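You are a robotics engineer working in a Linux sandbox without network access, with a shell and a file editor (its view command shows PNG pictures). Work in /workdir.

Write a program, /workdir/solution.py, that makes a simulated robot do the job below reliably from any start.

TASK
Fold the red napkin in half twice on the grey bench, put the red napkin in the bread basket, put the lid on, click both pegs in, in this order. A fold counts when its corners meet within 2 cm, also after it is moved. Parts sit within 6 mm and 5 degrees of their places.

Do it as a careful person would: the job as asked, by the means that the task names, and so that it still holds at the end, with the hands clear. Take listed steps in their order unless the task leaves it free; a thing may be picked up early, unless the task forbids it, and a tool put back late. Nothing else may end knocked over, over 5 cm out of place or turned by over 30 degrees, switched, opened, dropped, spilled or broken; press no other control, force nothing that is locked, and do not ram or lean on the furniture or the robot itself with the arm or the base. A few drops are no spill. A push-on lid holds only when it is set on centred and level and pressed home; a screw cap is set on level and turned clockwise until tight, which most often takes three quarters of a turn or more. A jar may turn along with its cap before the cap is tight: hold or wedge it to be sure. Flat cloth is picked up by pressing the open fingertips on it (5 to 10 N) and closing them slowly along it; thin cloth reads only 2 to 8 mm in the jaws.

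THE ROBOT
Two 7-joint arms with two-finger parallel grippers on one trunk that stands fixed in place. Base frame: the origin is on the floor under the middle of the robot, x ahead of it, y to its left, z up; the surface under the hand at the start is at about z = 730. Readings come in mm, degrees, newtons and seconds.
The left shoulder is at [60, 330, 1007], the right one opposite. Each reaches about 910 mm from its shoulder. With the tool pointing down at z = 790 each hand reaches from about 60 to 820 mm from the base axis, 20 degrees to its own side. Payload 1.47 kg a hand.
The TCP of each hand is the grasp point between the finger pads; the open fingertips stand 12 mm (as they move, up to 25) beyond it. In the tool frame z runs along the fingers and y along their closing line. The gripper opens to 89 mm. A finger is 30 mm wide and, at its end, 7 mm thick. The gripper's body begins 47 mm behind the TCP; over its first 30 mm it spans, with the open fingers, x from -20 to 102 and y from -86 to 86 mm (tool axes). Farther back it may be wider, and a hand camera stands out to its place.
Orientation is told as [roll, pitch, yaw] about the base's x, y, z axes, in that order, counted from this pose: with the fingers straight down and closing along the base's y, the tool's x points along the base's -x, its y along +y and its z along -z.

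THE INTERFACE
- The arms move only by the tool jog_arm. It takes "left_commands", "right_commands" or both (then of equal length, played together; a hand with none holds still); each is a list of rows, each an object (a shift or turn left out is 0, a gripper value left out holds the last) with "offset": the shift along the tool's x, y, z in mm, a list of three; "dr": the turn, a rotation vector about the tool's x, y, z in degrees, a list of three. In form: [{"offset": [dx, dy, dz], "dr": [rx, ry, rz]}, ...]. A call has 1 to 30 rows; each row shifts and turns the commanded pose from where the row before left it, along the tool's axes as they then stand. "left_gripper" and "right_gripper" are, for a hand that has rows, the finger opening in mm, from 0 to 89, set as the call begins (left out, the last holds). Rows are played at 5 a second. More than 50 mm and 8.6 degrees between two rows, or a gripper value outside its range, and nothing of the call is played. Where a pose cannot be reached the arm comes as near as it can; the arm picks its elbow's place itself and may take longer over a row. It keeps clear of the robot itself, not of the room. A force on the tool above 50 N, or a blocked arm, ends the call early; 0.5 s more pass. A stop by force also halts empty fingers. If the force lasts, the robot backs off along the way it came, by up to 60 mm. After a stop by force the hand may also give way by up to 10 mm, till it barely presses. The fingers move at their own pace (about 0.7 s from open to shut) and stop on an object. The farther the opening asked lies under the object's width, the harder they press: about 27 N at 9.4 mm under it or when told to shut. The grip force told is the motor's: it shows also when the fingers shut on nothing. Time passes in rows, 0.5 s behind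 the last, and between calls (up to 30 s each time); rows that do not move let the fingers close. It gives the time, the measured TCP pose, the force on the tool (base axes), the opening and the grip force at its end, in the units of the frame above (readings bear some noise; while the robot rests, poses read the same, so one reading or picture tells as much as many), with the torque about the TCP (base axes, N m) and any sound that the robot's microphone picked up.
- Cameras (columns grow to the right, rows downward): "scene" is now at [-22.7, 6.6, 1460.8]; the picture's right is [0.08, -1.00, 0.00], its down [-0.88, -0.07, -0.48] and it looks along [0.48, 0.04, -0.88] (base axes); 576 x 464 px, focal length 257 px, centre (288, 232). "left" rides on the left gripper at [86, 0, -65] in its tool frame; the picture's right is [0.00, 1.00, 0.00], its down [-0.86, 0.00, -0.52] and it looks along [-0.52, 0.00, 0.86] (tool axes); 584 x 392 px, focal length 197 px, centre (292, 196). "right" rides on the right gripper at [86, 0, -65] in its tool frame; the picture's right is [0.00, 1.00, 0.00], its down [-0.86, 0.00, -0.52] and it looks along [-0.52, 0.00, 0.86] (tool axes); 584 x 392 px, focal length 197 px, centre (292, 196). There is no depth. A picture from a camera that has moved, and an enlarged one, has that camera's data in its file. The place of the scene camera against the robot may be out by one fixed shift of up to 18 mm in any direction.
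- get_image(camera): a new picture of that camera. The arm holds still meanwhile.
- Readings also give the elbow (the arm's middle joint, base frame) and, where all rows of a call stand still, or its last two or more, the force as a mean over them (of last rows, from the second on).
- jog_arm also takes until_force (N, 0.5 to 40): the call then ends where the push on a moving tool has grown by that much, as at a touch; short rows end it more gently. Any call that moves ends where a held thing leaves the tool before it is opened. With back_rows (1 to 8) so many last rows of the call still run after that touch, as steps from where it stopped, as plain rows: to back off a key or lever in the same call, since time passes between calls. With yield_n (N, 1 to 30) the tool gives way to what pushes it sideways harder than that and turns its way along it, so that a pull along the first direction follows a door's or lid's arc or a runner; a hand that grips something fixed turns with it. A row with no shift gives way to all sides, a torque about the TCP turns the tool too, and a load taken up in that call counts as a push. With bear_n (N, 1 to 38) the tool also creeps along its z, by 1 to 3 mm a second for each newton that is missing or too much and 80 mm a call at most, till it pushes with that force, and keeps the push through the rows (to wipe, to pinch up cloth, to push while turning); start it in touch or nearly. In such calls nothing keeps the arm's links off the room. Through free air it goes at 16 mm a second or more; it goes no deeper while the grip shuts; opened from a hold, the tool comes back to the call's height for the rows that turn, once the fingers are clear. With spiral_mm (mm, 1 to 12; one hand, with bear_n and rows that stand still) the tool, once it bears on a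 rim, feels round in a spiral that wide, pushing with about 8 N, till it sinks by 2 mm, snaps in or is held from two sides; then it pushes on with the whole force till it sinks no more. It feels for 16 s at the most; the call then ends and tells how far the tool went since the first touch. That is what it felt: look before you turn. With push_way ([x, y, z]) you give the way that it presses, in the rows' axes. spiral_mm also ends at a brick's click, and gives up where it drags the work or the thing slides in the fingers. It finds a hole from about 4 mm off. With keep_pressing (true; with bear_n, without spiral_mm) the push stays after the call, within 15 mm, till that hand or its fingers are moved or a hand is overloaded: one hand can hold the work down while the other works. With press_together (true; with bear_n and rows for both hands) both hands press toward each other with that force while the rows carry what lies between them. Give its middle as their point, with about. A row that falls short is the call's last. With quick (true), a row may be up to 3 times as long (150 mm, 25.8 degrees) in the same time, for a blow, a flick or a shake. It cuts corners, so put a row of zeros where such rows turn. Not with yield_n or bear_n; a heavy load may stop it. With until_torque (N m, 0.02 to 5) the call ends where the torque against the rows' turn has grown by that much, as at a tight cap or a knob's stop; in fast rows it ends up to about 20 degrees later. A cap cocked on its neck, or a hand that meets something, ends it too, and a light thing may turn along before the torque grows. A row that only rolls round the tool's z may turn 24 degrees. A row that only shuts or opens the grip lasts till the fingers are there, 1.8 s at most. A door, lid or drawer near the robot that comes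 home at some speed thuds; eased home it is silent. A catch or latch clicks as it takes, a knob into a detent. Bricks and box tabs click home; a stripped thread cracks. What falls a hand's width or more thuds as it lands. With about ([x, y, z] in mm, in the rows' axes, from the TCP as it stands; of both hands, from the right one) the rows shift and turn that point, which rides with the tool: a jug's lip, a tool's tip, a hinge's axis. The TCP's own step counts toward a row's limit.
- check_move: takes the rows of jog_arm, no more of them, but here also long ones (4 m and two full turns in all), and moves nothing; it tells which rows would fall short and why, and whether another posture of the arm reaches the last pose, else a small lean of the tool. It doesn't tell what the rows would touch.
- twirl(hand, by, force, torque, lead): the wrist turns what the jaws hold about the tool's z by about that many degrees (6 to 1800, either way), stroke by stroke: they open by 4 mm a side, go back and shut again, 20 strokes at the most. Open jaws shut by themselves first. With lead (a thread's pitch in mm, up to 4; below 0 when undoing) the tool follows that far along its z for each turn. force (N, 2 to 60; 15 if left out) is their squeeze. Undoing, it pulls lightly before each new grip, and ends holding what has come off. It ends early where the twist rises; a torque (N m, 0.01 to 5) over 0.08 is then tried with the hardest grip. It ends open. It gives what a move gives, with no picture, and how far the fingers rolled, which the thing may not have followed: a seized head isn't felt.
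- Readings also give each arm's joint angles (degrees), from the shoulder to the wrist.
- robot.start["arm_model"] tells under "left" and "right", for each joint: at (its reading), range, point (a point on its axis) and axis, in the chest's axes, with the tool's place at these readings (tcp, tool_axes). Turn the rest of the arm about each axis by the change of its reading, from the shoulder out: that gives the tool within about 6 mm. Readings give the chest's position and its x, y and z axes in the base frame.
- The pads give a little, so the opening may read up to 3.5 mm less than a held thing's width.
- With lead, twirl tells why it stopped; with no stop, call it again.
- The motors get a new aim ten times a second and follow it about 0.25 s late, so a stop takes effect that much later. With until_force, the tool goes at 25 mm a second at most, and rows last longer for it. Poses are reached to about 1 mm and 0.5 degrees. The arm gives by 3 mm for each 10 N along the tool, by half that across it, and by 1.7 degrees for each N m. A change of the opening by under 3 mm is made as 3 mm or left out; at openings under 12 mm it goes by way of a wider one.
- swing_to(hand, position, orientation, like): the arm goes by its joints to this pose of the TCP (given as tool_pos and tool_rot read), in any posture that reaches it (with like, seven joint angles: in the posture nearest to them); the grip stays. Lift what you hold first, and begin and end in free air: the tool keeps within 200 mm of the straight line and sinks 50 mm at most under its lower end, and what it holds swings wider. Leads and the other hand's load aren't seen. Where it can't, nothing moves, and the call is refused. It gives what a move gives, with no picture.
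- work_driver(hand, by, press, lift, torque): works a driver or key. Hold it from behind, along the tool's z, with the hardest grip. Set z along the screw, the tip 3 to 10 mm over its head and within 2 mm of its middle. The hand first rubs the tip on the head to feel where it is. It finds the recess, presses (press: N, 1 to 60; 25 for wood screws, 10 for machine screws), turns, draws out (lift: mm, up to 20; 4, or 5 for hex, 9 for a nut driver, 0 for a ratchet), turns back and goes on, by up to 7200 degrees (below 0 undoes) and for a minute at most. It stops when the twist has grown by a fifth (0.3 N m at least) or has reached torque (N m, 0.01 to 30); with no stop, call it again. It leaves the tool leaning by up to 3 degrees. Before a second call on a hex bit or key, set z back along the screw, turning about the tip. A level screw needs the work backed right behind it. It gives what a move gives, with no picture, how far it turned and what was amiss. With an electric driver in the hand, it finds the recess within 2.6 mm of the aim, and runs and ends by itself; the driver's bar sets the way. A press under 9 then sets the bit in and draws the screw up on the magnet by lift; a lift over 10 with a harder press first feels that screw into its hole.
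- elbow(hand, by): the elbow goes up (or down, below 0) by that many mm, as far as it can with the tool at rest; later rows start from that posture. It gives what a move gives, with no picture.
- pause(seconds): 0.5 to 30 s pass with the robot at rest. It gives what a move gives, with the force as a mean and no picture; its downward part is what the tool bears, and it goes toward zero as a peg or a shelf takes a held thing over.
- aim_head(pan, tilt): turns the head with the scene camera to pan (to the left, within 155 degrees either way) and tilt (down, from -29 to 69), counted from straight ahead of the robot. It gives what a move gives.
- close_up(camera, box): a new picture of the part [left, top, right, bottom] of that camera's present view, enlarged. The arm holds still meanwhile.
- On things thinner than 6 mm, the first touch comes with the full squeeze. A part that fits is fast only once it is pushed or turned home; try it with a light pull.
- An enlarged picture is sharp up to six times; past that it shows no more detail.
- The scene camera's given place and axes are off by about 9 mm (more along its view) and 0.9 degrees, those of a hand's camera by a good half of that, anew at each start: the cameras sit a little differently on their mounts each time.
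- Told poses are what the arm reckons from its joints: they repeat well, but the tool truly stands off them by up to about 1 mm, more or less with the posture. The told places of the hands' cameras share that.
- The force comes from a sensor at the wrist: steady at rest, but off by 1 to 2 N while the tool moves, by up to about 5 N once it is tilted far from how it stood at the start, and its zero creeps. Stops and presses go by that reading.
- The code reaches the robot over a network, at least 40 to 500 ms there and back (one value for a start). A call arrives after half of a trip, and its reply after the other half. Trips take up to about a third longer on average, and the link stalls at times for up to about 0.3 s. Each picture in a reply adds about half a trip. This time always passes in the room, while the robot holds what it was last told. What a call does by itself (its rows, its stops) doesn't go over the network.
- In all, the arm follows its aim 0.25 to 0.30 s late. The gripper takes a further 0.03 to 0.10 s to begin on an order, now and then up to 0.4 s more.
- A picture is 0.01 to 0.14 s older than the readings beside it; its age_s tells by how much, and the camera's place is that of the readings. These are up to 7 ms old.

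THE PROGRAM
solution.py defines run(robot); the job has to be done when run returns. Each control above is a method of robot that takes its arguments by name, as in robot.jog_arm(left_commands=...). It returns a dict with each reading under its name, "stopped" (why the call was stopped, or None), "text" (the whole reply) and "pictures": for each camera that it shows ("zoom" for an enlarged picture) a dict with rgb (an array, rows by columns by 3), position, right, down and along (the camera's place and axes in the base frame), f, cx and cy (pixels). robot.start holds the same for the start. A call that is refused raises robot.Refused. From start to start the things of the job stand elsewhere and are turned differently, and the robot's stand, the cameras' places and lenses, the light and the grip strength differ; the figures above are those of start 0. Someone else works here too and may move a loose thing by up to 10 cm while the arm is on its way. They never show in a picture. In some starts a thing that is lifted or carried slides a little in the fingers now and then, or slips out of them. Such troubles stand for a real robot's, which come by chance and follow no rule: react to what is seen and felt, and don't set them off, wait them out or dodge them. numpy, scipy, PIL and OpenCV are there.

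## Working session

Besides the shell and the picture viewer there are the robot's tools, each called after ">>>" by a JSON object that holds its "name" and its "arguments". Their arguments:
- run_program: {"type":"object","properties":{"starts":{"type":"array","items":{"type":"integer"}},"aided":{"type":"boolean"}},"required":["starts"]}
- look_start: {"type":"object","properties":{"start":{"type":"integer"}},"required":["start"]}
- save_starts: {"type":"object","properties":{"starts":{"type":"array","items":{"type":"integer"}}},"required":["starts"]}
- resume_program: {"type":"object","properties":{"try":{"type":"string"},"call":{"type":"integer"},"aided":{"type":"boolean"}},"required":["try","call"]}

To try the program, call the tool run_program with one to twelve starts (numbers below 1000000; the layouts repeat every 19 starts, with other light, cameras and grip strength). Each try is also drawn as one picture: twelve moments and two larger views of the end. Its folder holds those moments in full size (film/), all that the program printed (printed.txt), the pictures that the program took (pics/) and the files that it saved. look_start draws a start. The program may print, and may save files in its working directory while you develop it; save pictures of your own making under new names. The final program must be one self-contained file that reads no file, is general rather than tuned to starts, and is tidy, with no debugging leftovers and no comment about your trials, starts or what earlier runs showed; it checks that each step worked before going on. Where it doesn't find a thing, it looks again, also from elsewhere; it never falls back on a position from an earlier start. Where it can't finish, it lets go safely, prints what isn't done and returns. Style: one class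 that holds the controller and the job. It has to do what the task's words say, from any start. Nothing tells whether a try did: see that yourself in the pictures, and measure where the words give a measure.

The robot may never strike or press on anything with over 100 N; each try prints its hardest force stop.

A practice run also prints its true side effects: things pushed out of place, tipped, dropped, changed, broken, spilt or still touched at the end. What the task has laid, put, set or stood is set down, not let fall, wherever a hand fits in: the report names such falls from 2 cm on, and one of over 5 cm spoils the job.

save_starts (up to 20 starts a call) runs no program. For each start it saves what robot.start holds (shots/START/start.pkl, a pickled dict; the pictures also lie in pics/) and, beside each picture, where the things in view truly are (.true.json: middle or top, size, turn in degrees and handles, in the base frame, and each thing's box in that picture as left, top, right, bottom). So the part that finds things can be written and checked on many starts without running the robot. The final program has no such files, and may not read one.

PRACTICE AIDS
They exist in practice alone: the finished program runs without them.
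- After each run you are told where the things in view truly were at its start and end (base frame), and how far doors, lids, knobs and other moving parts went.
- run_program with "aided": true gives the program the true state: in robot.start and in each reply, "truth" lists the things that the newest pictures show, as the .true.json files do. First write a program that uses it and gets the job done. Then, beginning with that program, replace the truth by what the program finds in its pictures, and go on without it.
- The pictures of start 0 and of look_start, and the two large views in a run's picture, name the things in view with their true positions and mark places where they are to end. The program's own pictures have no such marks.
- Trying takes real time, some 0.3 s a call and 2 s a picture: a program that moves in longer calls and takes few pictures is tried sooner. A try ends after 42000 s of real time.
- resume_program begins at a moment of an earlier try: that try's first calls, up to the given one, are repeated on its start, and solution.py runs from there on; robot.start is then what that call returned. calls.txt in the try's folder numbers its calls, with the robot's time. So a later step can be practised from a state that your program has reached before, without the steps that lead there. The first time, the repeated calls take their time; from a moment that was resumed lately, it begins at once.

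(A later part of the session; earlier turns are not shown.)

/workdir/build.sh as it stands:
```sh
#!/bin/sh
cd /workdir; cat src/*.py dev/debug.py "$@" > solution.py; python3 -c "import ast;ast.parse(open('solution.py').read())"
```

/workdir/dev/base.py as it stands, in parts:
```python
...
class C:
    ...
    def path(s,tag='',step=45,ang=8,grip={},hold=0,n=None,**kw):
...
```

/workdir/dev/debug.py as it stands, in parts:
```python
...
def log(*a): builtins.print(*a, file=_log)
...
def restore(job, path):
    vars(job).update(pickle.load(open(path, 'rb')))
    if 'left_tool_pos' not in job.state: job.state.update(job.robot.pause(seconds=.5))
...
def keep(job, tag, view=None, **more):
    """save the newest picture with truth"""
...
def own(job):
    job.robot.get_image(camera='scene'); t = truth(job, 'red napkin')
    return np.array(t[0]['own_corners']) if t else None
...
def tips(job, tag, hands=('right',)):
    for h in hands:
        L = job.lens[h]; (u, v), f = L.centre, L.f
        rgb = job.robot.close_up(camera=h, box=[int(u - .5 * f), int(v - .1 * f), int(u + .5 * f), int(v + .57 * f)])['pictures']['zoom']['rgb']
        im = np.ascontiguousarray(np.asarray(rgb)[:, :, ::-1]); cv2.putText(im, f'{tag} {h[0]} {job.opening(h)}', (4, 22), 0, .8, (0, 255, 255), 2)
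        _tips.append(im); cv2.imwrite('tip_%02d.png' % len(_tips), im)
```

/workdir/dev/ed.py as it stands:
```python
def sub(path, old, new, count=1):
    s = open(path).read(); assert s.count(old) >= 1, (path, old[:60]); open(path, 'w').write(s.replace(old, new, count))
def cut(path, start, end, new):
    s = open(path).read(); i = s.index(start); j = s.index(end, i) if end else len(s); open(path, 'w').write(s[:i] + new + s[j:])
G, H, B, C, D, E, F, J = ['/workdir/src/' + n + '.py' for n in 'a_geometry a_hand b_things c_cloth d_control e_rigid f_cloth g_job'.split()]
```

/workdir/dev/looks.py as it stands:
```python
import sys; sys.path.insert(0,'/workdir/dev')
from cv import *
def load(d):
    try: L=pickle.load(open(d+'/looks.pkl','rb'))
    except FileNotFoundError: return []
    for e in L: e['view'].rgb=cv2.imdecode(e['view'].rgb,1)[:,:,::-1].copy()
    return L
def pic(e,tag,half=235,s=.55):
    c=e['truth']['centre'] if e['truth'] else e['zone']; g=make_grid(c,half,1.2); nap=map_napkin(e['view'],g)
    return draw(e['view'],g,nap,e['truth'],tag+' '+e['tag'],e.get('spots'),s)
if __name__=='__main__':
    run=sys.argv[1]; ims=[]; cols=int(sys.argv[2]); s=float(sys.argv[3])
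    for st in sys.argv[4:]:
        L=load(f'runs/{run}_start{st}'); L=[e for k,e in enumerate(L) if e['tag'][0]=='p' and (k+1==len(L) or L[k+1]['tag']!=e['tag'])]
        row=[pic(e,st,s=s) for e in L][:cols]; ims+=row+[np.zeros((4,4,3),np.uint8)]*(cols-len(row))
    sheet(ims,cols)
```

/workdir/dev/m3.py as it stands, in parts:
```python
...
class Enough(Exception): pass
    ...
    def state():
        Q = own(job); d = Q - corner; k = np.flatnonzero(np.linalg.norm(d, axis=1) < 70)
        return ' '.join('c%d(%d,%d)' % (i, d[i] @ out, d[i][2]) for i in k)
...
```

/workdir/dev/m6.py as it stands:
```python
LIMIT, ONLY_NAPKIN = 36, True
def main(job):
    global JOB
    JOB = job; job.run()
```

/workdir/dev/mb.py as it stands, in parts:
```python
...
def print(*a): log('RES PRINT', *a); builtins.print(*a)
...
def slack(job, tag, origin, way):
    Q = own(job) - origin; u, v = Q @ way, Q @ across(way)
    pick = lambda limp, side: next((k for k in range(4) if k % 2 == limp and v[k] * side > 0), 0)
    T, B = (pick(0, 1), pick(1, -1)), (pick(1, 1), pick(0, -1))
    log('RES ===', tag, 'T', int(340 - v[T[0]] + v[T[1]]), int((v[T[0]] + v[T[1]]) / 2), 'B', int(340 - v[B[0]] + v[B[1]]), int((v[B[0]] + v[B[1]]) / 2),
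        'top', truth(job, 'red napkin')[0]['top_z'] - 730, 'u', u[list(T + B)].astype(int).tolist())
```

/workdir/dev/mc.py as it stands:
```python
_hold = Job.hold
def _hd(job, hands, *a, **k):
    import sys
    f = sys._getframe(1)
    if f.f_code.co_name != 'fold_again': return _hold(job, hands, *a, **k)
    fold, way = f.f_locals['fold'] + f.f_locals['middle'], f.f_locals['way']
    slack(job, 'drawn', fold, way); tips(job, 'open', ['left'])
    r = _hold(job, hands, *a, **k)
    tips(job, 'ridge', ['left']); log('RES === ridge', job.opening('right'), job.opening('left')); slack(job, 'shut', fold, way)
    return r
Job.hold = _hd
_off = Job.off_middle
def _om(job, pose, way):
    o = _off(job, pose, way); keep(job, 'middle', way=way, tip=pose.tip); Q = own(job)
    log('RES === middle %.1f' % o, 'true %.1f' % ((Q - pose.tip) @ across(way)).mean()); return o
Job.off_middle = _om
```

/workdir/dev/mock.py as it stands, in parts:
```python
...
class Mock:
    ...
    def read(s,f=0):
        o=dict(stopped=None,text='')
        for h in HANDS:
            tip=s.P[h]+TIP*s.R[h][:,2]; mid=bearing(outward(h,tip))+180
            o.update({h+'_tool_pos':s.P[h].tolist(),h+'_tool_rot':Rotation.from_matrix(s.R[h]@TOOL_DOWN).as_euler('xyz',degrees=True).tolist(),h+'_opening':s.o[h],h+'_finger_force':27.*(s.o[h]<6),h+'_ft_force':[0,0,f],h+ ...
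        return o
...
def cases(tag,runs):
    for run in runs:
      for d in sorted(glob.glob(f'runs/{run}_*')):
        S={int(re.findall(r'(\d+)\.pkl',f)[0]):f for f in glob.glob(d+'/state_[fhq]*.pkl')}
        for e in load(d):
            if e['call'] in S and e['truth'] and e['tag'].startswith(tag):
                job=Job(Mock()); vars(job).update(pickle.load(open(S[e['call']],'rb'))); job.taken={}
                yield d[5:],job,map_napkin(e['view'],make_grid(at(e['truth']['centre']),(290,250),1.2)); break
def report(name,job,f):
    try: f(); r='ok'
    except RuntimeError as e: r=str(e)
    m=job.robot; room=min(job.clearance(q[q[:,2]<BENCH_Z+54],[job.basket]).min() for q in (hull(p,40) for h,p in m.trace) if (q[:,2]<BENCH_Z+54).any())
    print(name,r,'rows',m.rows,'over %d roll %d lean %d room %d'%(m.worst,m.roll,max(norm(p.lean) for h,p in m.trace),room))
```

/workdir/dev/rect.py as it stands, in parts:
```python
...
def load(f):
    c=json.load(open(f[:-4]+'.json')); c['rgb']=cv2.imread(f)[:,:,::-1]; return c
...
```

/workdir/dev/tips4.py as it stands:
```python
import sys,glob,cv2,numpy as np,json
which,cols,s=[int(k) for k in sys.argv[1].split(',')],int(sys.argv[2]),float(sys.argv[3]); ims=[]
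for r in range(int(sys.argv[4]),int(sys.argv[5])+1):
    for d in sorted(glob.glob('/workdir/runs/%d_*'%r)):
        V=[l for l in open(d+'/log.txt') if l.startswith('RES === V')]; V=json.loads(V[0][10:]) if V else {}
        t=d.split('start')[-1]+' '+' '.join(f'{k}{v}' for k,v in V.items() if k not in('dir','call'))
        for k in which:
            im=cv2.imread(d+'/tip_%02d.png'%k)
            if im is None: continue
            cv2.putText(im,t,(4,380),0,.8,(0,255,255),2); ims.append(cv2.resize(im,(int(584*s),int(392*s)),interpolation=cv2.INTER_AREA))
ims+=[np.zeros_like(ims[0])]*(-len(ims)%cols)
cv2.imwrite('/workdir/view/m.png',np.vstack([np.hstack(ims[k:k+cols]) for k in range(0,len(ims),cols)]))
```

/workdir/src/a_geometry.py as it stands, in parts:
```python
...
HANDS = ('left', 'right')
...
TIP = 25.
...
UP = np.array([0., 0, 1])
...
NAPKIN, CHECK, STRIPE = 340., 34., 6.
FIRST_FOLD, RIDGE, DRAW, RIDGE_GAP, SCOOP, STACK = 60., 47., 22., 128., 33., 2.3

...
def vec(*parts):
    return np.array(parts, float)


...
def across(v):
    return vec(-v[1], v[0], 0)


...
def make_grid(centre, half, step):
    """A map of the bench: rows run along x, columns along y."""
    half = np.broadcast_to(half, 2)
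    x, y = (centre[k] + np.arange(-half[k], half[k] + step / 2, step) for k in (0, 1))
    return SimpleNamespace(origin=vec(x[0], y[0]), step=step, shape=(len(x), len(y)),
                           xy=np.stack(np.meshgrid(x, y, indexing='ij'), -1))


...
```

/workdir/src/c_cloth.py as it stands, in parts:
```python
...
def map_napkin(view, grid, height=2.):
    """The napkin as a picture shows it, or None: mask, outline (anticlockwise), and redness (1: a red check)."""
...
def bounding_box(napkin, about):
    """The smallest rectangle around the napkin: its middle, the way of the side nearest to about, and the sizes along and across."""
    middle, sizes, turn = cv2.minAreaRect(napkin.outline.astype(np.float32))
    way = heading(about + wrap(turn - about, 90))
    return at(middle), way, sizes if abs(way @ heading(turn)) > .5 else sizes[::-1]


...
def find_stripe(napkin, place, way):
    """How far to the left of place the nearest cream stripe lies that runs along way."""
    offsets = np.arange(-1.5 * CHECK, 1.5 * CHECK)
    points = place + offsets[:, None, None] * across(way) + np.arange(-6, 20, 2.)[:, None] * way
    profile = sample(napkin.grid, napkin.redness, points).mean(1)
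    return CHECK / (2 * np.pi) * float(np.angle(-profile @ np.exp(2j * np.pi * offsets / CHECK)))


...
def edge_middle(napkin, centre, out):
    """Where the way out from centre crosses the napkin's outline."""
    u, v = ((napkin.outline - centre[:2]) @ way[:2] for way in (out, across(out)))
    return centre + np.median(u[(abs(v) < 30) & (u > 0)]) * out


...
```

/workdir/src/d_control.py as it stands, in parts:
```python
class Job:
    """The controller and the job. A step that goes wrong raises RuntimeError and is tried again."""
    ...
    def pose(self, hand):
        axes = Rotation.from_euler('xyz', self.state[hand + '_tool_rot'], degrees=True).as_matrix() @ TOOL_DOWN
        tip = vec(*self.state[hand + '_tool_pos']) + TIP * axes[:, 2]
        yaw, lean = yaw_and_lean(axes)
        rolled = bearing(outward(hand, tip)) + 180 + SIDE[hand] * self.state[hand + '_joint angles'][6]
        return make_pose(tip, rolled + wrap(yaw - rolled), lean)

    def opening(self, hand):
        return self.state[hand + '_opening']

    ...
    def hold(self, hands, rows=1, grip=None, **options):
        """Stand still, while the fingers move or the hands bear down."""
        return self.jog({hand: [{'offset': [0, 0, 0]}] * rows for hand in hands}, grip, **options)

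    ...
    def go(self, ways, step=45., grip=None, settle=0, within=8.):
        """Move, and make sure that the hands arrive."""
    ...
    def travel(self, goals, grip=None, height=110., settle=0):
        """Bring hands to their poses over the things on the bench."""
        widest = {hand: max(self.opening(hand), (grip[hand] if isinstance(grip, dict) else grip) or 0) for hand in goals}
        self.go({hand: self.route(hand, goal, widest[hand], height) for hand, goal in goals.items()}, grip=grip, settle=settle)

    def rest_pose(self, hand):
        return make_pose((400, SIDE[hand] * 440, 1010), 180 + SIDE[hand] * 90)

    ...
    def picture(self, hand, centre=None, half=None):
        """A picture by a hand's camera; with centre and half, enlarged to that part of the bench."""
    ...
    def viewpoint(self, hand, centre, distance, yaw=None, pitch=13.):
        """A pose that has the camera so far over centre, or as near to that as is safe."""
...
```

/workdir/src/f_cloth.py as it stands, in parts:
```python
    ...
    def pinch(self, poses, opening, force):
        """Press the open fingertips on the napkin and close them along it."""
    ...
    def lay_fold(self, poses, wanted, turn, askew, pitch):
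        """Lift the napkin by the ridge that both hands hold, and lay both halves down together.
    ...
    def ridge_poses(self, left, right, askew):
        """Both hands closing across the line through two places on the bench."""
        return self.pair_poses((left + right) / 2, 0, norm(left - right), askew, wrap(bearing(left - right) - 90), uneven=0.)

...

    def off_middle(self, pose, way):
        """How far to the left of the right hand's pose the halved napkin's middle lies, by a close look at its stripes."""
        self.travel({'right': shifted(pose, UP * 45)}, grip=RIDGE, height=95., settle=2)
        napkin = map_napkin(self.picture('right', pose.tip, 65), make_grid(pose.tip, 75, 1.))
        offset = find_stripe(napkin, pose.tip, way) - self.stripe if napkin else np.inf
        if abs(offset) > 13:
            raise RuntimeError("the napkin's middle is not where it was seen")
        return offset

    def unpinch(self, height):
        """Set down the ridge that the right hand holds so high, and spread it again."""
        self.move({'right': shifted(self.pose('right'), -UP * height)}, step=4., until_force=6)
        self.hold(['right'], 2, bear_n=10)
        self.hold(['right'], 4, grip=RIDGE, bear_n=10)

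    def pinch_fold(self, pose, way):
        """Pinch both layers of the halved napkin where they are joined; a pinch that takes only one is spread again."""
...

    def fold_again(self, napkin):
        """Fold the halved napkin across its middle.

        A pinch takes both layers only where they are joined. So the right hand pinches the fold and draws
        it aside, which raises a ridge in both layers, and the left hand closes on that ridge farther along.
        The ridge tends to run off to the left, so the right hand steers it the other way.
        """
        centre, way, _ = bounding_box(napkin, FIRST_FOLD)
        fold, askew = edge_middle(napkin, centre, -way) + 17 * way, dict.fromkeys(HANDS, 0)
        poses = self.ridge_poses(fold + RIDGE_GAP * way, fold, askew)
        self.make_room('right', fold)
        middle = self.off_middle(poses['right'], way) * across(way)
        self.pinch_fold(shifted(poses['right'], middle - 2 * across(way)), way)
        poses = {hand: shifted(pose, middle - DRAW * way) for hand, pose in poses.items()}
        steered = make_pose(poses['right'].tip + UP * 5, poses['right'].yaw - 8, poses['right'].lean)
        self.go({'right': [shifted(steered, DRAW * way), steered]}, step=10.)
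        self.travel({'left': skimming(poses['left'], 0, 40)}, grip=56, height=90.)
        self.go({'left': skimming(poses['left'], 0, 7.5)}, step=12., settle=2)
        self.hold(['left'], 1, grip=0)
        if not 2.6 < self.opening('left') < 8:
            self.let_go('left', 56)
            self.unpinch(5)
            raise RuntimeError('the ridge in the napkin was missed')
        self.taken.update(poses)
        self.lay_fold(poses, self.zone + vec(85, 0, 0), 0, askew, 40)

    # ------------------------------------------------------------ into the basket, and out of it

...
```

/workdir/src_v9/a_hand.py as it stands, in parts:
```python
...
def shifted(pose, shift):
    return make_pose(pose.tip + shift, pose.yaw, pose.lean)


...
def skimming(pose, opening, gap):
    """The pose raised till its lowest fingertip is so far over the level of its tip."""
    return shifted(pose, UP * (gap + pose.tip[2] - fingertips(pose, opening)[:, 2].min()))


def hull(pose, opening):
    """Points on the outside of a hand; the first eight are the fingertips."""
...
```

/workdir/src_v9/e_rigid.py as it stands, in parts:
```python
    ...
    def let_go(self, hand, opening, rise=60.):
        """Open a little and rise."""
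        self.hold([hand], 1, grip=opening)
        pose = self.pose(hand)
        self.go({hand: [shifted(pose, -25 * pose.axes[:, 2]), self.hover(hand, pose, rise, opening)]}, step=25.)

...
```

View /workdir/view/m.png

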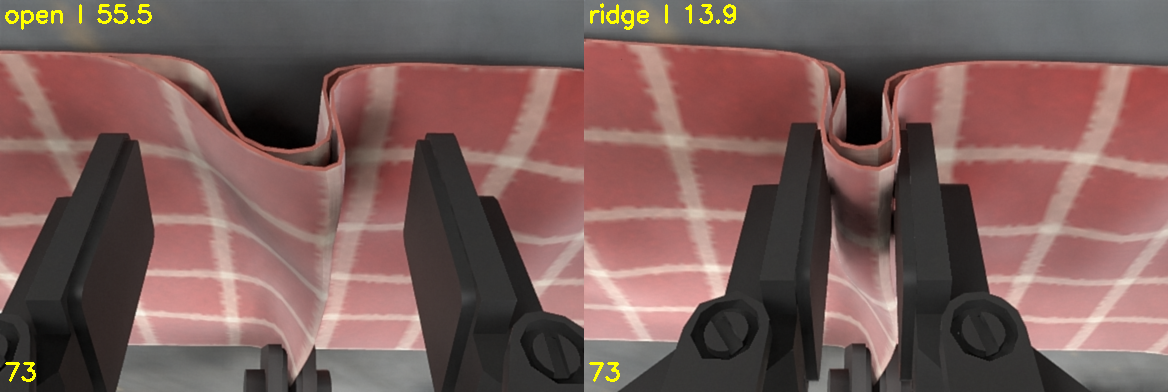

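```bash
cd /workdir; cat > dev/m5.py <<'E'
import json
def main(job):
    global JOB
    JOB = job
    q = json.load(open('/workdir/dev/queue.json')); V = q.pop(0); json.dump(q, open('/workdir/dev/queue.json', 'w'))
    log('RES === V', json.dumps(V))
    d, call = V['dir'], V['call']
    restore(job, f'/workdir/runs/{d}/state_half{call}.pkl')
    e = [e for e in pickle.load(open(f'/workdir/runs/{d}/looks.pkl', 'rb')) if e['tag'] == 'half' and e['call'] == call][0]
    e['view'].rgb = cv2.imdecode(e['view'].rgb, 1)[:, :, ::-1].copy()
    napkin = map_napkin(e['view'], make_grid(e['truth']['centre'], (290, 250), 1.2))
    g = V.get; self = job
    centre, way, _ = bounding_box(napkin, FIRST_FOLD); ac = across(way)
    fold, askew = edge_middle(napkin, centre, -way) + 17 * way, dict.fromkeys(HANDS, 0)
    poses = self.ridge_poses(fold + RIDGE_GAP * way, fold, askew)
    self.travel({hand: shifted(pose, UP * 28) for hand, pose in poses.items()}, grip={'left': g('guide', 30), 'right': 47})
    right = shifted(poses['right'], g('bias', 0) * ac)
    if g('early'): self.go({'left': skimming(poses['left'], g('guide', 30), g('low', 5))}, step=12.)
    self.pinch({'right': right}, 47, 12)
    low = skimming(poses['left'], g('guide', 30), g('low', 5))
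    eased = shifted(right, UP * 5)
    self.go({'left': low, 'right': eased}, step=12., settle=1); slack(self, 'down', fold, way); tips(self, 'down', ['left'])
    draw = -g('draw', 22) * way
    self.go({'right': shifted(eased, draw + g('side', 0) * ac), 'left': shifted(low, draw)}, step=8., settle=1)
    poses = {hand: shifted(pose, draw) for hand, pose in poses.items()}
    slack(self, 'drawn', fold, way); tips(self, 'open', ['left'])
    self.go({'left': skimming(poses['left'], 0, g('h', 7.5))}, step=12., settle=1)
    self.hold(['left'], 1, grip=0); tips(self, 'ridge', ['left']); log('RES === ridge', self.opening('right'), self.opening('left')); slack(self, 'shut', fold, way)
    if g('lay'):
        self.taken.update(poses); self.lay_fold(poses, self.zone + vec(85, 0, 0), 0, askew, 40); log('RES === quarter true', int(spatial.distance.pdist(own(self)).max()))
    builtins.print(''.join(l[8:] for l in open('log.txt') if l.startswith('RES ===')))
E
python3 - <<'E'
import json
b={'dir':'118_start73','call':110}
json.dump([dict(b,**v) for v in [{'guide':30,'low':5}, {'guide':20,'low':5,'early':1,'bias':2}]],open('/workdir/dev/queue.json','w'))
E
./build.sh dev/mb.py dev/m5.py
```

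```text
(no output)
```

>>> {"name": "resume_program", "arguments": {"try": "118_start73", "call": 110, "aided": true}}

```text
start 73: the program ran to its end; ended at 254 s after 16 calls; force stops 0; side effects: bread napkin is still touched; picture: runs/127_start73/film.png
truly, at the start (base frame, mm): red napkin middle [526.0, -12.0, 750.0], its own corners [[620.0, 35.0, 731.0], [551.0, -68.0, 731.0], [546.0, -139.0, 735.0], [436.0, 107.0, 731.0]], 30% lying open; grey bench top [575.0, -10.0, 730.0], turned -90.0 degrees; bread basket top [500.0, -342.0, 734.0], turned 170.0 degrees; bread basket middle [500.0, -342.0, 757.0], turned 170.0 degrees; woven basket lid middle [471.0, 366.0, 757.0], turned -93.0 degrees; red lid peg middle [775.0, 201.0, 740.0], turned -22.0 degrees; red lid peg middle [703.0, -76.0, 740.0], turned -146.0 degrees
truly, at the end (base frame, mm): red napkin middle [507.0, -10.0, 732.0], its own corners [[682.0, -18.0, 731.0], [415.0, 132.0, 731.0], [415.0, 137.0, 732.0], [679.0, -11.0, 735.0]], 47% lying open; grey bench top [575.0, -10.0, 730.0], turned -90.0 degrees; bread basket top [500.0, -342.0, 734.0], turned 170.0 degrees; bread basket middle [500.0, -342.0, 757.0], turned 170.0 degrees; woven basket lid middle [471.0, 366.0, 757.0], turned -93.0 degrees; red lid peg middle [717.0, 258.0, 741.0], turned 138.0 degrees; red lid peg middle [761.0, -266.0, 741.0], turned -110.0 degrees
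V {"dir": "118_start73", "call": 110, "guide": 30, "low": 5}
down T 10 1 B 8 -3 top 21.0 u [139, 139, 136, 133]
drawn T 29 4 B 26 0 top 22.0 u [125, 130, 123, 126]
ridge 3.1 3.1
shut T 37 1 B 33 -2 top 26.0 u [131, 131, 127, 127]
```

>>> {"name": "resume_program", "arguments": {"try": "118_start73", "call": 110, "aided": true}}

```text
start 73: the program ran to its end; ended at 254 s after 17 calls; force stops 0; side effects: bread napkin is still touched; picture: runs/128_start73/film.png
truly, at the start (base frame, mm): red napkin middle [526.0, -12.0, 750.0], its own corners [[620.0, 35.0, 731.0], [551.0, -68.0, 731.0], [546.0, -139.0, 735.0], [436.0, 107.0, 731.0]], 30% lying open; grey bench top [575.0, -10.0, 730.0], turned -90.0 degrees; bread basket top [500.0, -342.0, 734.0], turned 170.0 degrees; bread basket middle [500.0, -342.0, 757.0], turned 170.0 degrees; woven basket lid middle [471.0, 366.0, 757.0], turned -93.0 degrees; red lid peg middle [775.0, 201.0, 740.0], turned -22.0 degrees; red lid peg middle [703.0, -76.0, 740.0], turned -146.0 degrees
truly, at the end (base frame, mm): red napkin middle [507.0, -9.0, 732.0], its own corners [[682.0, -19.0, 731.0], [417.0, 134.0, 732.0], [417.0, 138.0, 732.0], [679.0, -15.0, 734.0]], 47% lying open; grey bench top [575.0, -10.0, 730.0], turned -90.0 degrees; bread basket top [500.0, -342.0, 734.0], turned 170.0 degrees; bread basket middle [500.0, -342.0, 757.0], turned 170.0 degrees; woven basket lid middle [471.0, 366.0, 757.0], turned -93.0 degrees; red lid peg middle [717.0, 258.0, 741.0], turned 138.0 degrees; red lid peg middle [761.0, -266.0, 741.0], turned -110.0 degrees
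V {"dir": "118_start73", "call": 110, "guide": 20, "low": 5, "early": 1, "bias": 2}
down T 7 1 B 6 -3 top 21.0 u [138, 136, 136, 130]
drawn T 23 2 B 21 -1 top 22.0 u [126, 126, 124, 121]
ridge 2.8 3.1
shut T 36 0 B 34 -3 top 23.0 u [133, 128, 130, 126]
```

```bash
cd /workdir; python3 dev/tips4.py 1,2,3 3 .9 127 128
```

```text
(no output)
```

View /workdir/view/m.png

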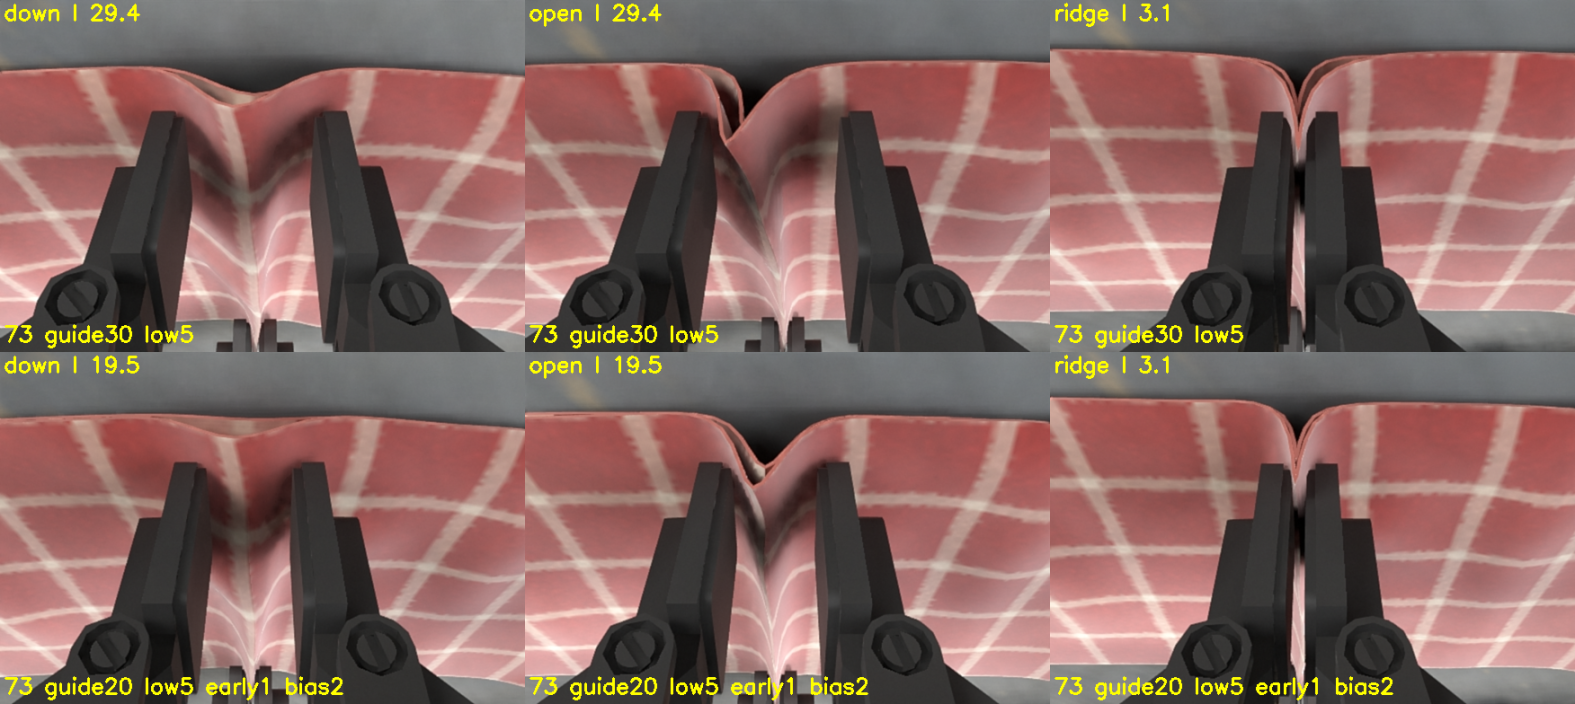

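```bash
cd /workdir; cat > /tmp/e2.py <<'E'
import sys; sys.path.insert(0,'/workdir/dev')
from ed import *
sub(G,'FIRST_FOLD, RIDGE, DRAW, RIDGE_GAP, SCOOP, STACK = 60., 47., 22., 128., 33., 2.3','FIRST_FOLD, RIDGE, GUIDE, DRAW, RIDGE_GAP, SCOOP, STACK = 60., 47., 22., 22., 128., 33., 2.3')
cut(F,"    def off_middle(self, pose, way):","    def unpinch",'''    def off_middle(self, place, way):
        """How far to the left of a place on its fold the halved napkin's middle lies, by the stripes under the right hand."""
        napkin = map_napkin(self.picture('right', place, 65), make_grid(place, 75, 1.))
        offset = find_stripe(napkin, place, way) - self.stripe if napkin else np.inf
        if abs(offset) > 13:
            raise RuntimeError("the napkin's middle is not where it was seen")
        return offset

''')
cut(F,"    def fold_again(self, napkin):","    # ------------------------------------------------------------ into the basket",'''    def fold_again(self, napkin):
        """Fold the halved napkin across its middle.

        A pinch takes both layers only where they are joined. So the right hand pinches the fold and draws
        it aside, which raises a ridge in both layers. The left fingers, low and a little open, keep that
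        ridge on the middle line and then close on it.
        """
        centre, way, _ = bounding_box(napkin, FIRST_FOLD)
        fold, askew = edge_middle(napkin, centre, -way) + 17 * way, dict.fromkeys(HANDS, 0)
        poses = self.ridge_poses(fold + RIDGE_GAP * way, fold, askew)
        self.travel({hand: shifted(pose, UP * 45) for hand, pose in poses.items()}, {'left': GUIDE, 'right': RIDGE}, settle=2)
        middle = self.off_middle(fold, way) * across(way)
        left, right = skimming(shifted(poses['left'], middle), GUIDE, 5), shifted(poses['right'], middle - 1.5 * across(way))
        self.go({'left': left}, step=12.)
        self.pinch_fold(right, way)
        self.go({'left': [left, shifted(left, -DRAW * way), shifted(left, 2 * UP - DRAW * way)],
                 'right': [shifted(right, 5 * UP - drawn * way) for drawn in (0, DRAW, DRAW)]}, step=8., settle=1)
        self.hold(['left'], 1, grip=0)
        if not 2.6 < self.opening('left') < 8:
            self.let_go('left', RIDGE)
            self.unpinch(5)
            raise RuntimeError('the ridge in the napkin was missed')
        poses = {hand: shifted(pose, middle - DRAW * way) for hand, pose in poses.items()}
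        self.taken.update(poses)
        self.lay_fold(poses, self.zone + vec(85, 0, 0), 0, askew, 40)

''')
sub('/workdir/dev/mc.py',"def _om(job, pose, way):\n    o = _off(job, pose, way); keep(job, 'middle', way=way, tip=pose.tip)","def _om(job, place, way):\n    o = _off(job, place, way); keep(job, 'middle', way=way, tip=place)")
sub('/workdir/dev/mc.py',"(Q - pose.tip)","(Q - place)")
E
python3 /tmp/e2.py; cat > dev/t40.py <<'E'
import sys; sys.path.insert(0,'/workdir/dev')
import mock; from mock import *
Job.off_middle=lambda s,p,w:1.
for name,job,nap in cases('half',[118]):
    m=job.robot; 
    for h,p in {'left':job.viewpoint('left',nap.centre,480),'right':job.rest_pose('right')}.items(): m.P[h]=p.tip-TIP*p.axes[:,2]; m.R[h]=p.axes; m.yaw[h]=p.yaw
    job.state.update(m.read())
    report(name,job,lambda:job.fold_again(nap))
    L=[p for h,p in m.trace if h=='left']; R=[p for h,p in m.trace if h=='right']
    print('   min gap', min(int(spatial.distance.cdist(hull(a,22),hull(b,47)).min()) for a,b in zip(L[:20],R[:20])))
E
python3 dev/t40.py
```

```text
118_start67 ok rows 150 over 0 roll 155 lean 42 room 151
   min gap 71
118_start69 ok rows 154 over -3 roll 159 lean 42 room 98
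   min gap 71
118_start70 ok rows 150 over -32 roll 164 lean 42 room 104
   min gap 71
118_start71 ok rows 148 over -3 roll 151 lean 42 room 113
   min gap 71
118_start72 ok rows 150 over -3 roll 149 lean 42 room 101
   min gap 71
118_start73 ok rows 150 over -2 roll 152 lean 42 room 112
   min gap 71
118_start74 ok rows 150 over -2 roll 159 lean 42 room 156
   min gap 71
118_start75 ok rows 150 over -6 roll 150 lean 42 room 119
   min gap 71
118_start78 ok rows 150 over 0 roll 151 lean 42 room 107
   min gap 71
118_start79 ok rows 148 over -1 roll 156 lean 42 room 119
   min gap 71
```

```bash
cd /workdir; sed -i 's/LIMIT, ONLY_NAPKIN = 36, True/LIMIT, ONLY_NAPKIN = 42, False/' dev/m6.py; ./build.sh dev/mb.py dev/mc.py dev/m6.py; cp -r src src_v10
```

```text
(no output)
```

>>> {"name": "run_program", "arguments": {"starts": [80,81,82,83,84,85,86,87,88,89,90,91], "aided": true}}

```text
start 80: the program ran to its end; ended at 367 s after 163 calls; force stops 0; side effects: none; picture: runs/129_start80/film.png
truly, at the start (base frame, mm): red napkin middle [526.0, 38.0, 750.0], its own corners [[620.0, 85.0, 731.0], [551.0, -18.0, 731.0], [546.0, -89.0, 735.0], [436.0, 157.0, 731.0]], 30% lying open; grey bench top [575.0, 40.0, 730.0], turned -90.0 degrees; bread basket top [597.0, -228.0, 734.0], turned -92.0 degrees; bread basket middle [597.0, -228.0, 757.0], turned -92.0 degrees; woven basket lid middle [470.0, 400.0, 757.0], turned -95.0 degrees; red lid peg middle [524.0, 177.0, 740.0], turned -141.0 degrees; red lid peg middle [602.0, 145.0, 740.0], turned 126.0 degrees
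truly, at the end (base frame, mm): red napkin middle [572.0, 35.0, 748.0], its own corners [[686.0, -75.0, 731.0], [560.0, -18.0, 741.0], [432.0, 80.0, 731.0], [560.0, 53.0, 731.0]], 23% lying open; grey bench top [575.0, 40.0, 730.0], turned -90.0 degrees; bread basket top [597.0, -228.0, 734.0], turned -92.0 degrees; bread basket middle [597.0, -228.0, 757.0], turned -92.0 degrees; woven basket lid middle [472.0, 441.0, 757.0], turned -95.0 degrees; red lid peg middle [717.0, 322.0, 741.0], turned 91.0 degrees; red lid peg middle [681.0, 377.0, 741.0], turned 91.0 degrees
ERR

start 81: the program ran to its end; ended at 910 s after 431 calls; force stops 0; side effects: none; picture: runs/129_start81/film.png
truly, at the start (base frame, mm): red napkin middle [521.0, -2.0, 752.0], its own corners [[640.0, 37.0, 731.0], [553.0, -67.0, 731.0], [514.0, -139.0, 731.0], [433.0, 129.0, 731.0]], 32% lying open; grey bench top [625.0, -10.0, 730.0], turned -90.0 degrees; bread basket top [653.0, -404.0, 734.0], turned -131.0 degrees; bread basket middle [653.0, -404.0, 757.0], turned -131.0 degrees; woven basket lid middle [503.0, 380.0, 757.0], turned -88.0 degrees; red lid peg middle [751.0, 239.0, 740.0], turned -43.0 degrees; red lid peg middle [724.0, 111.0, 740.0], turned -176.0 degrees
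truly, at the end (base frame, mm): red napkin middle [652.0, -399.0, 737.0], its own corners [[532.0, -393.0, 735.0], [539.0, -392.0, 735.0], [545.0, -403.0, 735.0], [535.0, -394.0, 740.0]], 26% lying open; grey bench top [625.0, -10.0, 730.0], turned -90.0 degrees; bread basket middle [647.0, -398.0, 757.0], turned -133.0 degrees; woven basket lid middle [646.0, -398.0, 792.0], turned -133.0 degrees; red lid peg middle [753.0, -496.0, 775.0], turned 22.0 degrees; red lid peg middle [540.0, -300.0, 774.0], turned 39.0 degrees
Trying again: the lid does not sink onto the basket
Trying again: something slipped out of a hand
Trying again: something slipped out of a hand
Trying again: something slipped out of a hand
Trying again: something slipped out of a hand
Trying again: the peg does not enter its hole
The job is done.

start 82: the program ran to its end; ended at 390 s after 164 calls; force stops 0; side effects: none; picture: runs/129_start82/film.png
truly, at the start (base frame, mm): red napkin middle [458.0, 160.0, 755.0], its own corners [[562.0, 191.0, 732.0], [476.0, 106.0, 730.0], [470.0, 123.0, 753.0], [383.0, 271.0, 731.0]], 27% lying open; grey bench top [475.0, 140.0, 730.0], turned -90.0 degrees; bread basket top [446.0, -278.0, 734.0], turned 143.0 degrees; bread basket middle [446.0, -278.0, 757.0], turned 143.0 degrees; woven basket lid middle [339.0, 449.0, 757.0], turned 6.0 degrees; red lid peg middle [582.0, 475.0, 740.0], turned 138.0 degrees; red lid peg middle [682.0, 176.0, 740.0], turned -163.0 degrees
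truly, at the end (base frame, mm): red napkin middle [508.0, 79.0, 731.0], its own corners [[335.0, 251.0, 731.0], [662.0, 237.0, 744.0], [681.0, -87.0, 733.0], [340.0, -94.0, 731.0]], 98% lying open; grey bench top [475.0, 140.0, 730.0], turned -90.0 degrees; bread basket top [446.0, -278.0, 734.0], turned 143.0 degrees; bread basket middle [446.0, -278.0, 757.0], turned 143.0 degrees; woven basket lid middle [339.0, 449.0, 757.0], turned 6.0 degrees; red lid peg middle [582.0, 475.0, 740.0], turned 138.0 degrees; red lid peg middle [624.0, 327.0, 741.0], turned 90.0 degrees
ERR

start 83: the program ran to its end; ended at 451 s after 216 calls; force stops 0; side effects: none; picture: runs/129_start83/film.png
truly, at the start (base frame, mm): red napkin middle [433.0, 115.0, 750.0], its own corners [[538.0, 172.0, 735.0], [468.0, 65.0, 731.0], [461.0, 59.0, 758.0], [303.0, 228.0, 731.0]], 31% lying open; bread basket top [569.0, -302.0, 734.0], turned -31.0 degrees; bread basket middle [569.0, -302.0, 757.0], turned -31.0 degrees; woven basket lid middle [418.0, 485.0, 757.0], turned 6.0 degrees; red lid peg middle [606.0, 456.0, 740.0], turned 66.0 degrees; red lid peg middle [791.0, 424.0, 740.0], turned -79.0 degrees
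truly, at the end (base frame, mm): red napkin middle [582.0, -309.0, 737.0], its own corners [[469.0, -334.0, 736.0], [472.0, -333.0, 736.0], [471.0, -337.0, 735.0], [471.0, -331.0, 738.0]], 26% lying open; grey bench top [525.0, 140.0, 730.0], turned -90.0 degrees; bread basket middle [569.0, -302.0, 757.0], turned -32.0 degrees; woven basket lid middle [569.0, -301.0, 792.0], turned -32.0 degrees; red lid peg middle [645.0, -178.0, 774.0], turned -21.0 degrees; red lid peg middle [493.0, -425.0, 775.0], turned 176.0 degrees
The job is done.

start 84: the program ran to its end; ended at 380 s after 175 calls; force stops 0; side effects: bread peg0 on the floor; picture: runs/129_start84/film.png
truly, at the start (base frame, mm): red napkin middle [694.0, -37.0, 753.0], its own corners [[778.0, 8.0, 731.0], [728.0, -110.0, 731.0], [712.0, -175.0, 731.0], [622.0, 50.0, 731.0]], 30% lying open; grey bench top [725.0, -60.0, 730.0], turned -90.0 degrees; bread basket top [651.0, -429.0, 734.0], turned -115.0 degrees; bread basket middle [651.0, -429.0, 757.0], turned -115.0 degrees; woven basket lid middle [683.0, 369.0, 757.0], turned 31.0 degrees; red lid peg middle [723.0, 25.0, 740.0], turned -171.0 degrees; red lid peg middle [647.0, 99.0, 740.0], turned 36.0 degrees
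truly, at the end (base frame, mm): red napkin middle [671.0, -74.0, 733.0], its own corners [[800.0, -223.0, 755.0], [562.0, -230.0, 731.0], [491.0, 81.0, 731.0], [784.0, 94.0, 737.0]], 83% lying open; grey bench top [725.0, -60.0, 730.0], turned -90.0 degrees; bread basket top [651.0, -429.0, 734.0], turned -115.0 degrees; bread basket middle [651.0, -429.0, 757.0], turned -115.0 degrees; woven basket lid middle [683.0, 369.0, 757.0], turned 31.0 degrees; red lid peg middle [223.0, -2.0, 11.0], turned 178.0 degrees; red lid peg middle [579.0, 198.0, 741.0], turned -46.0 degrees
truly, parts that move: second right window handle turns from 0 (shut) to 90 (open) degrees: 0 at the start, 0 to 0 on the way, 0 at the end; second left window handle turns from 0 (shut) to 90 (open) degrees: 0 at the start, 0 to 0 on the way, 0 at the end
ERR

start 85: the program ran to its end; ended at 815 s after 448 calls; force stops 0; side effects: none; picture: runs/129_start85/film.png
truly, at the start (base frame, mm): red napkin middle [446.0, 128.0, 751.0], its own corners [[553.0, 189.0, 738.0], [494.0, 74.0, 731.0], [506.0, 88.0, 750.0], [309.0, 194.0, 731.0]], 28% lying open; grey bench top [475.0, 140.0, 730.0], turned -90.0 degrees; bread basket top [379.0, -209.0, 734.0], turned -9.0 degrees; bread basket middle [379.0, -209.0, 757.0], turned -9.0 degrees; woven basket lid middle [397.0, 599.0, 757.0], turned -107.0 degrees; red lid peg middle [365.0, 351.0, 740.0], turned 22.0 degrees; red lid peg middle [260.0, 217.0, 740.0], turned 82.0 degrees
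truly, at the end (base frame, mm): red napkin middle [373.0, -208.0, 737.0], its own corners [[302.0, -130.0, 735.0], [303.0, -113.0, 740.0], [302.0, -112.0, 738.0], [309.0, -117.0, 735.0]], 25% lying open; grey bench top [475.0, 140.0, 730.0], turned -90.0 degrees; bread basket middle [378.0, -212.0, 757.0], turned -9.0 degrees; woven basket lid middle [378.0, -212.0, 792.0], turned 171.0 degrees; red lid peg middle [400.0, -68.0, 774.0], turned 163.0 degrees; red lid peg middle [357.0, -355.0, 776.0], turned -109.0 degrees
Trying again: something slipped out of a hand
Trying again: the basket's holes are not seen
Trying again: the fingers landed on the knob
Trying again: the lid lies askew
Trying again: a hand does not get to its place
Trying again: something slipped out of a hand
Trying again: something slipped out of a hand
Trying again: the peg was missed
Trying again: something slipped out of a hand
The job is done.

start 86: the program ran to its end; ended at 637 s after 293 calls; force stops 0; side effects: none; picture: runs/129_start86/film.png
truly, at the start (base frame, mm): red napkin middle [500.0, -1.0, 751.0], its own corners [[588.0, 59.0, 731.0], [526.0, -45.0, 731.0], [488.0, -45.0, 767.0], [422.0, 116.0, 731.0]], 28% lying open; grey bench top [525.0, 40.0, 730.0], turned -90.0 degrees; bread basket top [584.0, -372.0, 734.0], turned -115.0 degrees; bread basket middle [584.0, -372.0, 757.0], turned -115.0 degrees; woven basket lid middle [422.0, 401.0, 757.0], turned -99.0 degrees; red lid peg middle [373.0, 209.0, 740.0], turned 10.0 degrees; red lid peg middle [665.0, 147.0, 740.0], turned 152.0 degrees
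truly, at the end (base frame, mm): red napkin middle [574.0, -382.0, 738.0], its own corners [[532.0, -278.0, 735.0], [539.0, -274.0, 739.0], [536.0, -278.0, 738.0], [537.0, -275.0, 735.0]], 25% lying open; grey bench top [525.0, 40.0, 730.0], turned -90.0 degrees; bread basket top [581.0, -373.0, 734.0], turned -113.0 degrees; bread basket middle [581.0, -373.0, 757.0], turned -113.0 degrees; woven basket lid middle [581.0, -373.0, 792.0], turned -113.0 degrees; red lid peg middle [448.0, -315.0, 775.0], turned -36.0 degrees; red lid peg middle [714.0, -431.0, 775.0], turned 86.0 degrees
Trying again: the peg was missed
Trying again: the lid does not sink onto the basket
The job is done.

start 87: the program ran to its end; ended at 415 s after 169 calls; force stops 0; side effects: none; picture: runs/129_start87/film.png
truly, at the start (base frame, mm): red napkin middle [569.0, 9.0, 754.0], its own corners [[657.0, 98.0, 736.0], [614.0, -18.0, 731.0], [642.0, -4.0, 777.0], [515.0, 84.0, 731.0]], 22% lying open; grey bench top [625.0, -10.0, 730.0], turned -90.0 degrees; bread basket top [631.0, -361.0, 734.0], turned 3.0 degrees; bread basket middle [631.0, -361.0, 757.0], turned 3.0 degrees; woven basket lid middle [511.0, 324.0, 757.0], turned -88.0 degrees; red lid peg middle [732.0, 328.0, 740.0], turned 2.0 degrees; red lid peg middle [820.0, 224.0, 740.0], turned 75.0 degrees
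truly, at the end (base frame, mm): red napkin middle [625.0, -368.0, 737.0], its own corners [[548.0, -300.0, 735.0], [549.0, -284.0, 742.0], [541.0, -286.0, 741.0], [546.0, -287.0, 735.0]], 27% lying open; grey bench top [625.0, -10.0, 730.0], turned -90.0 degrees; bread basket top [631.0, -361.0, 734.0], turned 3.0 degrees; bread basket middle [631.0, -361.0, 757.0], turned 3.0 degrees; woven basket lid middle [513.0, 360.0, 757.0], turned -88.0 degrees; red lid peg middle [732.0, 328.0, 740.0], turned 2.0 degrees; red lid peg middle [820.0, 224.0, 740.0], turned 75.0 degrees
truly, parts that move: second right window handle turns from 0 (shut) to 90 (open) degrees: 0 at the start, 0 to 0 on the way, 0 at the end; second left window handle turns from 0 (shut) to 90 (open) degrees: 0 at the start, 0 to 0 on the way, 0 at the end
ERR

start 88: the program ran to its end; ended at 389 s after 167 calls; force stops 0; side effects: none; picture: runs/129_start88/film.png
truly, at the start (base frame, mm): red napkin middle [487.0, 25.0, 752.0], its own corners [[596.0, 49.0, 731.0], [514.0, -28.0, 731.0], [513.0, -47.0, 752.0], [441.0, 119.0, 731.0]], 25% lying open; grey bench top [525.0, 40.0, 730.0], turned -90.0 degrees; bread basket top [549.0, -293.0, 734.0], turned -135.0 degrees; bread basket middle [549.0, -293.0, 757.0], turned -135.0 degrees; woven basket lid middle [550.0, 480.0, 757.0], turned -76.0 degrees; red lid peg middle [314.0, 85.0, 740.0], turned -36.0 degrees; red lid peg middle [293.0, 251.0, 740.0], turned 140.0 degrees
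truly, at the end (base frame, mm): red napkin middle [582.0, 26.0, 734.0], its own corners [[419.0, 203.0, 731.0], [440.0, -139.0, 731.0], [684.0, -132.0, 731.0], [716.0, 137.0, 731.0]], 83% lying open; grey bench top [525.0, 40.0, 730.0], turned -90.0 degrees; bread basket top [549.0, -293.0, 734.0], turned -135.0 degrees; bread basket middle [549.0, -293.0, 757.0], turned -135.0 degrees; woven basket lid middle [550.0, 480.0, 757.0], turned -76.0 degrees; red lid peg middle [381.0, 308.0, 741.0], turned 137.0 degrees; red lid peg middle [304.0, 303.0, 741.0], turned -90.0 degrees
Trying again: the napkin was not caught
ERR

start 89: the program ran to its end; ended at 605 s after 297 calls; force stops 0; side effects: none; picture: runs/129_start89/film.png
truly, at the start (base frame, mm): red napkin middle [426.0, 38.0, 750.0], its own corners [[520.0, 85.0, 731.0], [451.0, -18.0, 731.0], [446.0, -89.0, 735.0], [336.0, 157.0, 731.0]], 30% lying open; grey bench top [475.0, 40.0, 730.0], turned -90.0 degrees; bread basket top [407.0, -263.0, 734.0], turned -86.0 degrees; bread basket middle [407.0, -263.0, 757.0], turned -86.0 degrees; woven basket lid middle [395.0, 505.0, 757.0], turned 59.0 degrees; red lid peg middle [395.0, 155.0, 740.0], turned -43.0 degrees; red lid peg middle [582.0, 99.0, 740.0], turned -16.0 degrees
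truly, at the end (base frame, mm): red napkin middle [407.0, -259.0, 737.0], its own corners [[323.0, -181.0, 736.0], [322.0, -182.0, 735.0], [317.0, -188.0, 736.0], [322.0, -180.0, 737.0]], 26% lying open; grey bench top [475.0, 40.0, 730.0], turned -90.0 degrees; bread basket top [405.0, -265.0, 734.0], turned -86.0 degrees; bread basket middle [405.0, -265.0, 757.0], turned -86.0 degrees; woven basket lid middle [405.0, -265.0, 792.0], turned 94.0 degrees; red lid peg middle [550.0, -254.0, 774.0], turned 104.0 degrees; red lid peg middle [261.0, -276.0, 777.0], turned 82.0 degrees
Trying again: the lid does not sink onto the basket
Trying again: something slipped out of a hand
The job is done.

start 90: the program ran to its end; ended at 607 s after 298 calls; force stops 0; side effects: none; picture: runs/129_start90/film.png
truly, at the start (base frame, mm): red napkin middle [426.0, -62.0, 750.0], its own corners [[520.0, -16.0, 731.0], [451.0, -118.0, 731.0], [446.0, -189.0, 735.0], [336.0, 57.0, 731.0]], 30% lying open; grey bench top [475.0, -60.0, 730.0], turned -90.0 degrees; bread basket top [364.0, -414.0, 734.0], turned 17.0 degrees; bread basket middle [364.0, -414.0, 757.0], turned 17.0 degrees; woven basket lid middle [349.0, 252.0, 757.0], turned -103.0 degrees; red lid peg middle [543.0, -142.0, 740.0], turned 35.0 degrees; red lid peg middle [614.0, 323.0, 740.0], turned 94.0 degrees
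truly, at the end (base frame, mm): red napkin middle [370.0, -434.0, 737.0], its own corners [[268.0, -379.0, 740.0], [270.0, -377.0, 735.0], [270.0, -382.0, 735.0], [269.0, -381.0, 743.0]], 26% lying open; grey bench top [475.0, -60.0, 730.0], turned -90.0 degrees; bread basket middle [362.0, -414.0, 757.0], turned 17.0 degrees; woven basket lid middle [361.0, -414.0, 792.0], turned -163.0 degrees; red lid peg middle [404.0, -553.0, 775.0], turned 85.0 degrees; red lid peg middle [319.0, -275.0, 774.0], turned 8.0 degrees
Trying again: the peg was missed
Trying again: the peg does not enter its hole
The job is done.

start 91: the program ran to its end; ended at 399 s after 165 calls; force stops 0; side effects: none; picture: runs/129_start91/film.png
truly, at the start (base frame, mm): red napkin middle [594.0, -50.0, 749.0], its own corners [[688.0, 17.0, 731.0], [627.0, -85.0, 731.0], [610.0, -103.0, 753.0], [505.0, 56.0, 731.0]], 29% lying open; grey bench top [575.0, -10.0, 730.0], turned -90.0 degrees; bread basket top [623.0, -369.0, 734.0], turned 26.0 degrees; bread basket middle [623.0, -369.0, 757.0], turned 26.0 degrees; woven basket lid middle [492.0, 342.0, 757.0], turned 106.0 degrees; red lid peg middle [666.0, 81.0, 740.0], turned -154.0 degrees; red lid peg middle [772.0, 119.0, 740.0], turned 12.0 degrees
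truly, at the end (base frame, mm): red napkin middle [610.0, -87.0, 737.0], its own corners [[691.0, 130.0, 748.0], [437.0, -71.0, 731.0], [533.0, -253.0, 731.0], [541.0, -117.0, 741.0]], 48% lying open; grey bench top [575.0, -10.0, 730.0], turned -90.0 degrees; bread basket top [623.0, -369.0, 734.0], turned 26.0 degrees; bread basket middle [623.0, -369.0, 757.0], turned 26.0 degrees; woven basket lid middle [492.0, 342.0, 757.0], turned 106.0 degrees; red lid peg middle [717.0, 222.0, 741.0], turned -91.0 degrees; red lid peg middle [720.0, 287.0, 741.0], turned 134.0 degrees
truly, parts that move: second right window handle turns from 0 (shut) to 90 (open) degrees: 0 at the start, 0 to 0 on the way, 0 at the end; second left window handle turns from 0 (shut) to 90 (open) degrees: 0 at the start, 0 to 0 on the way, 0 at the end
Trying again: the peg was missed
Trying again: something slipped out of a hand
Trying again: the napkin was not caught
ERR
```

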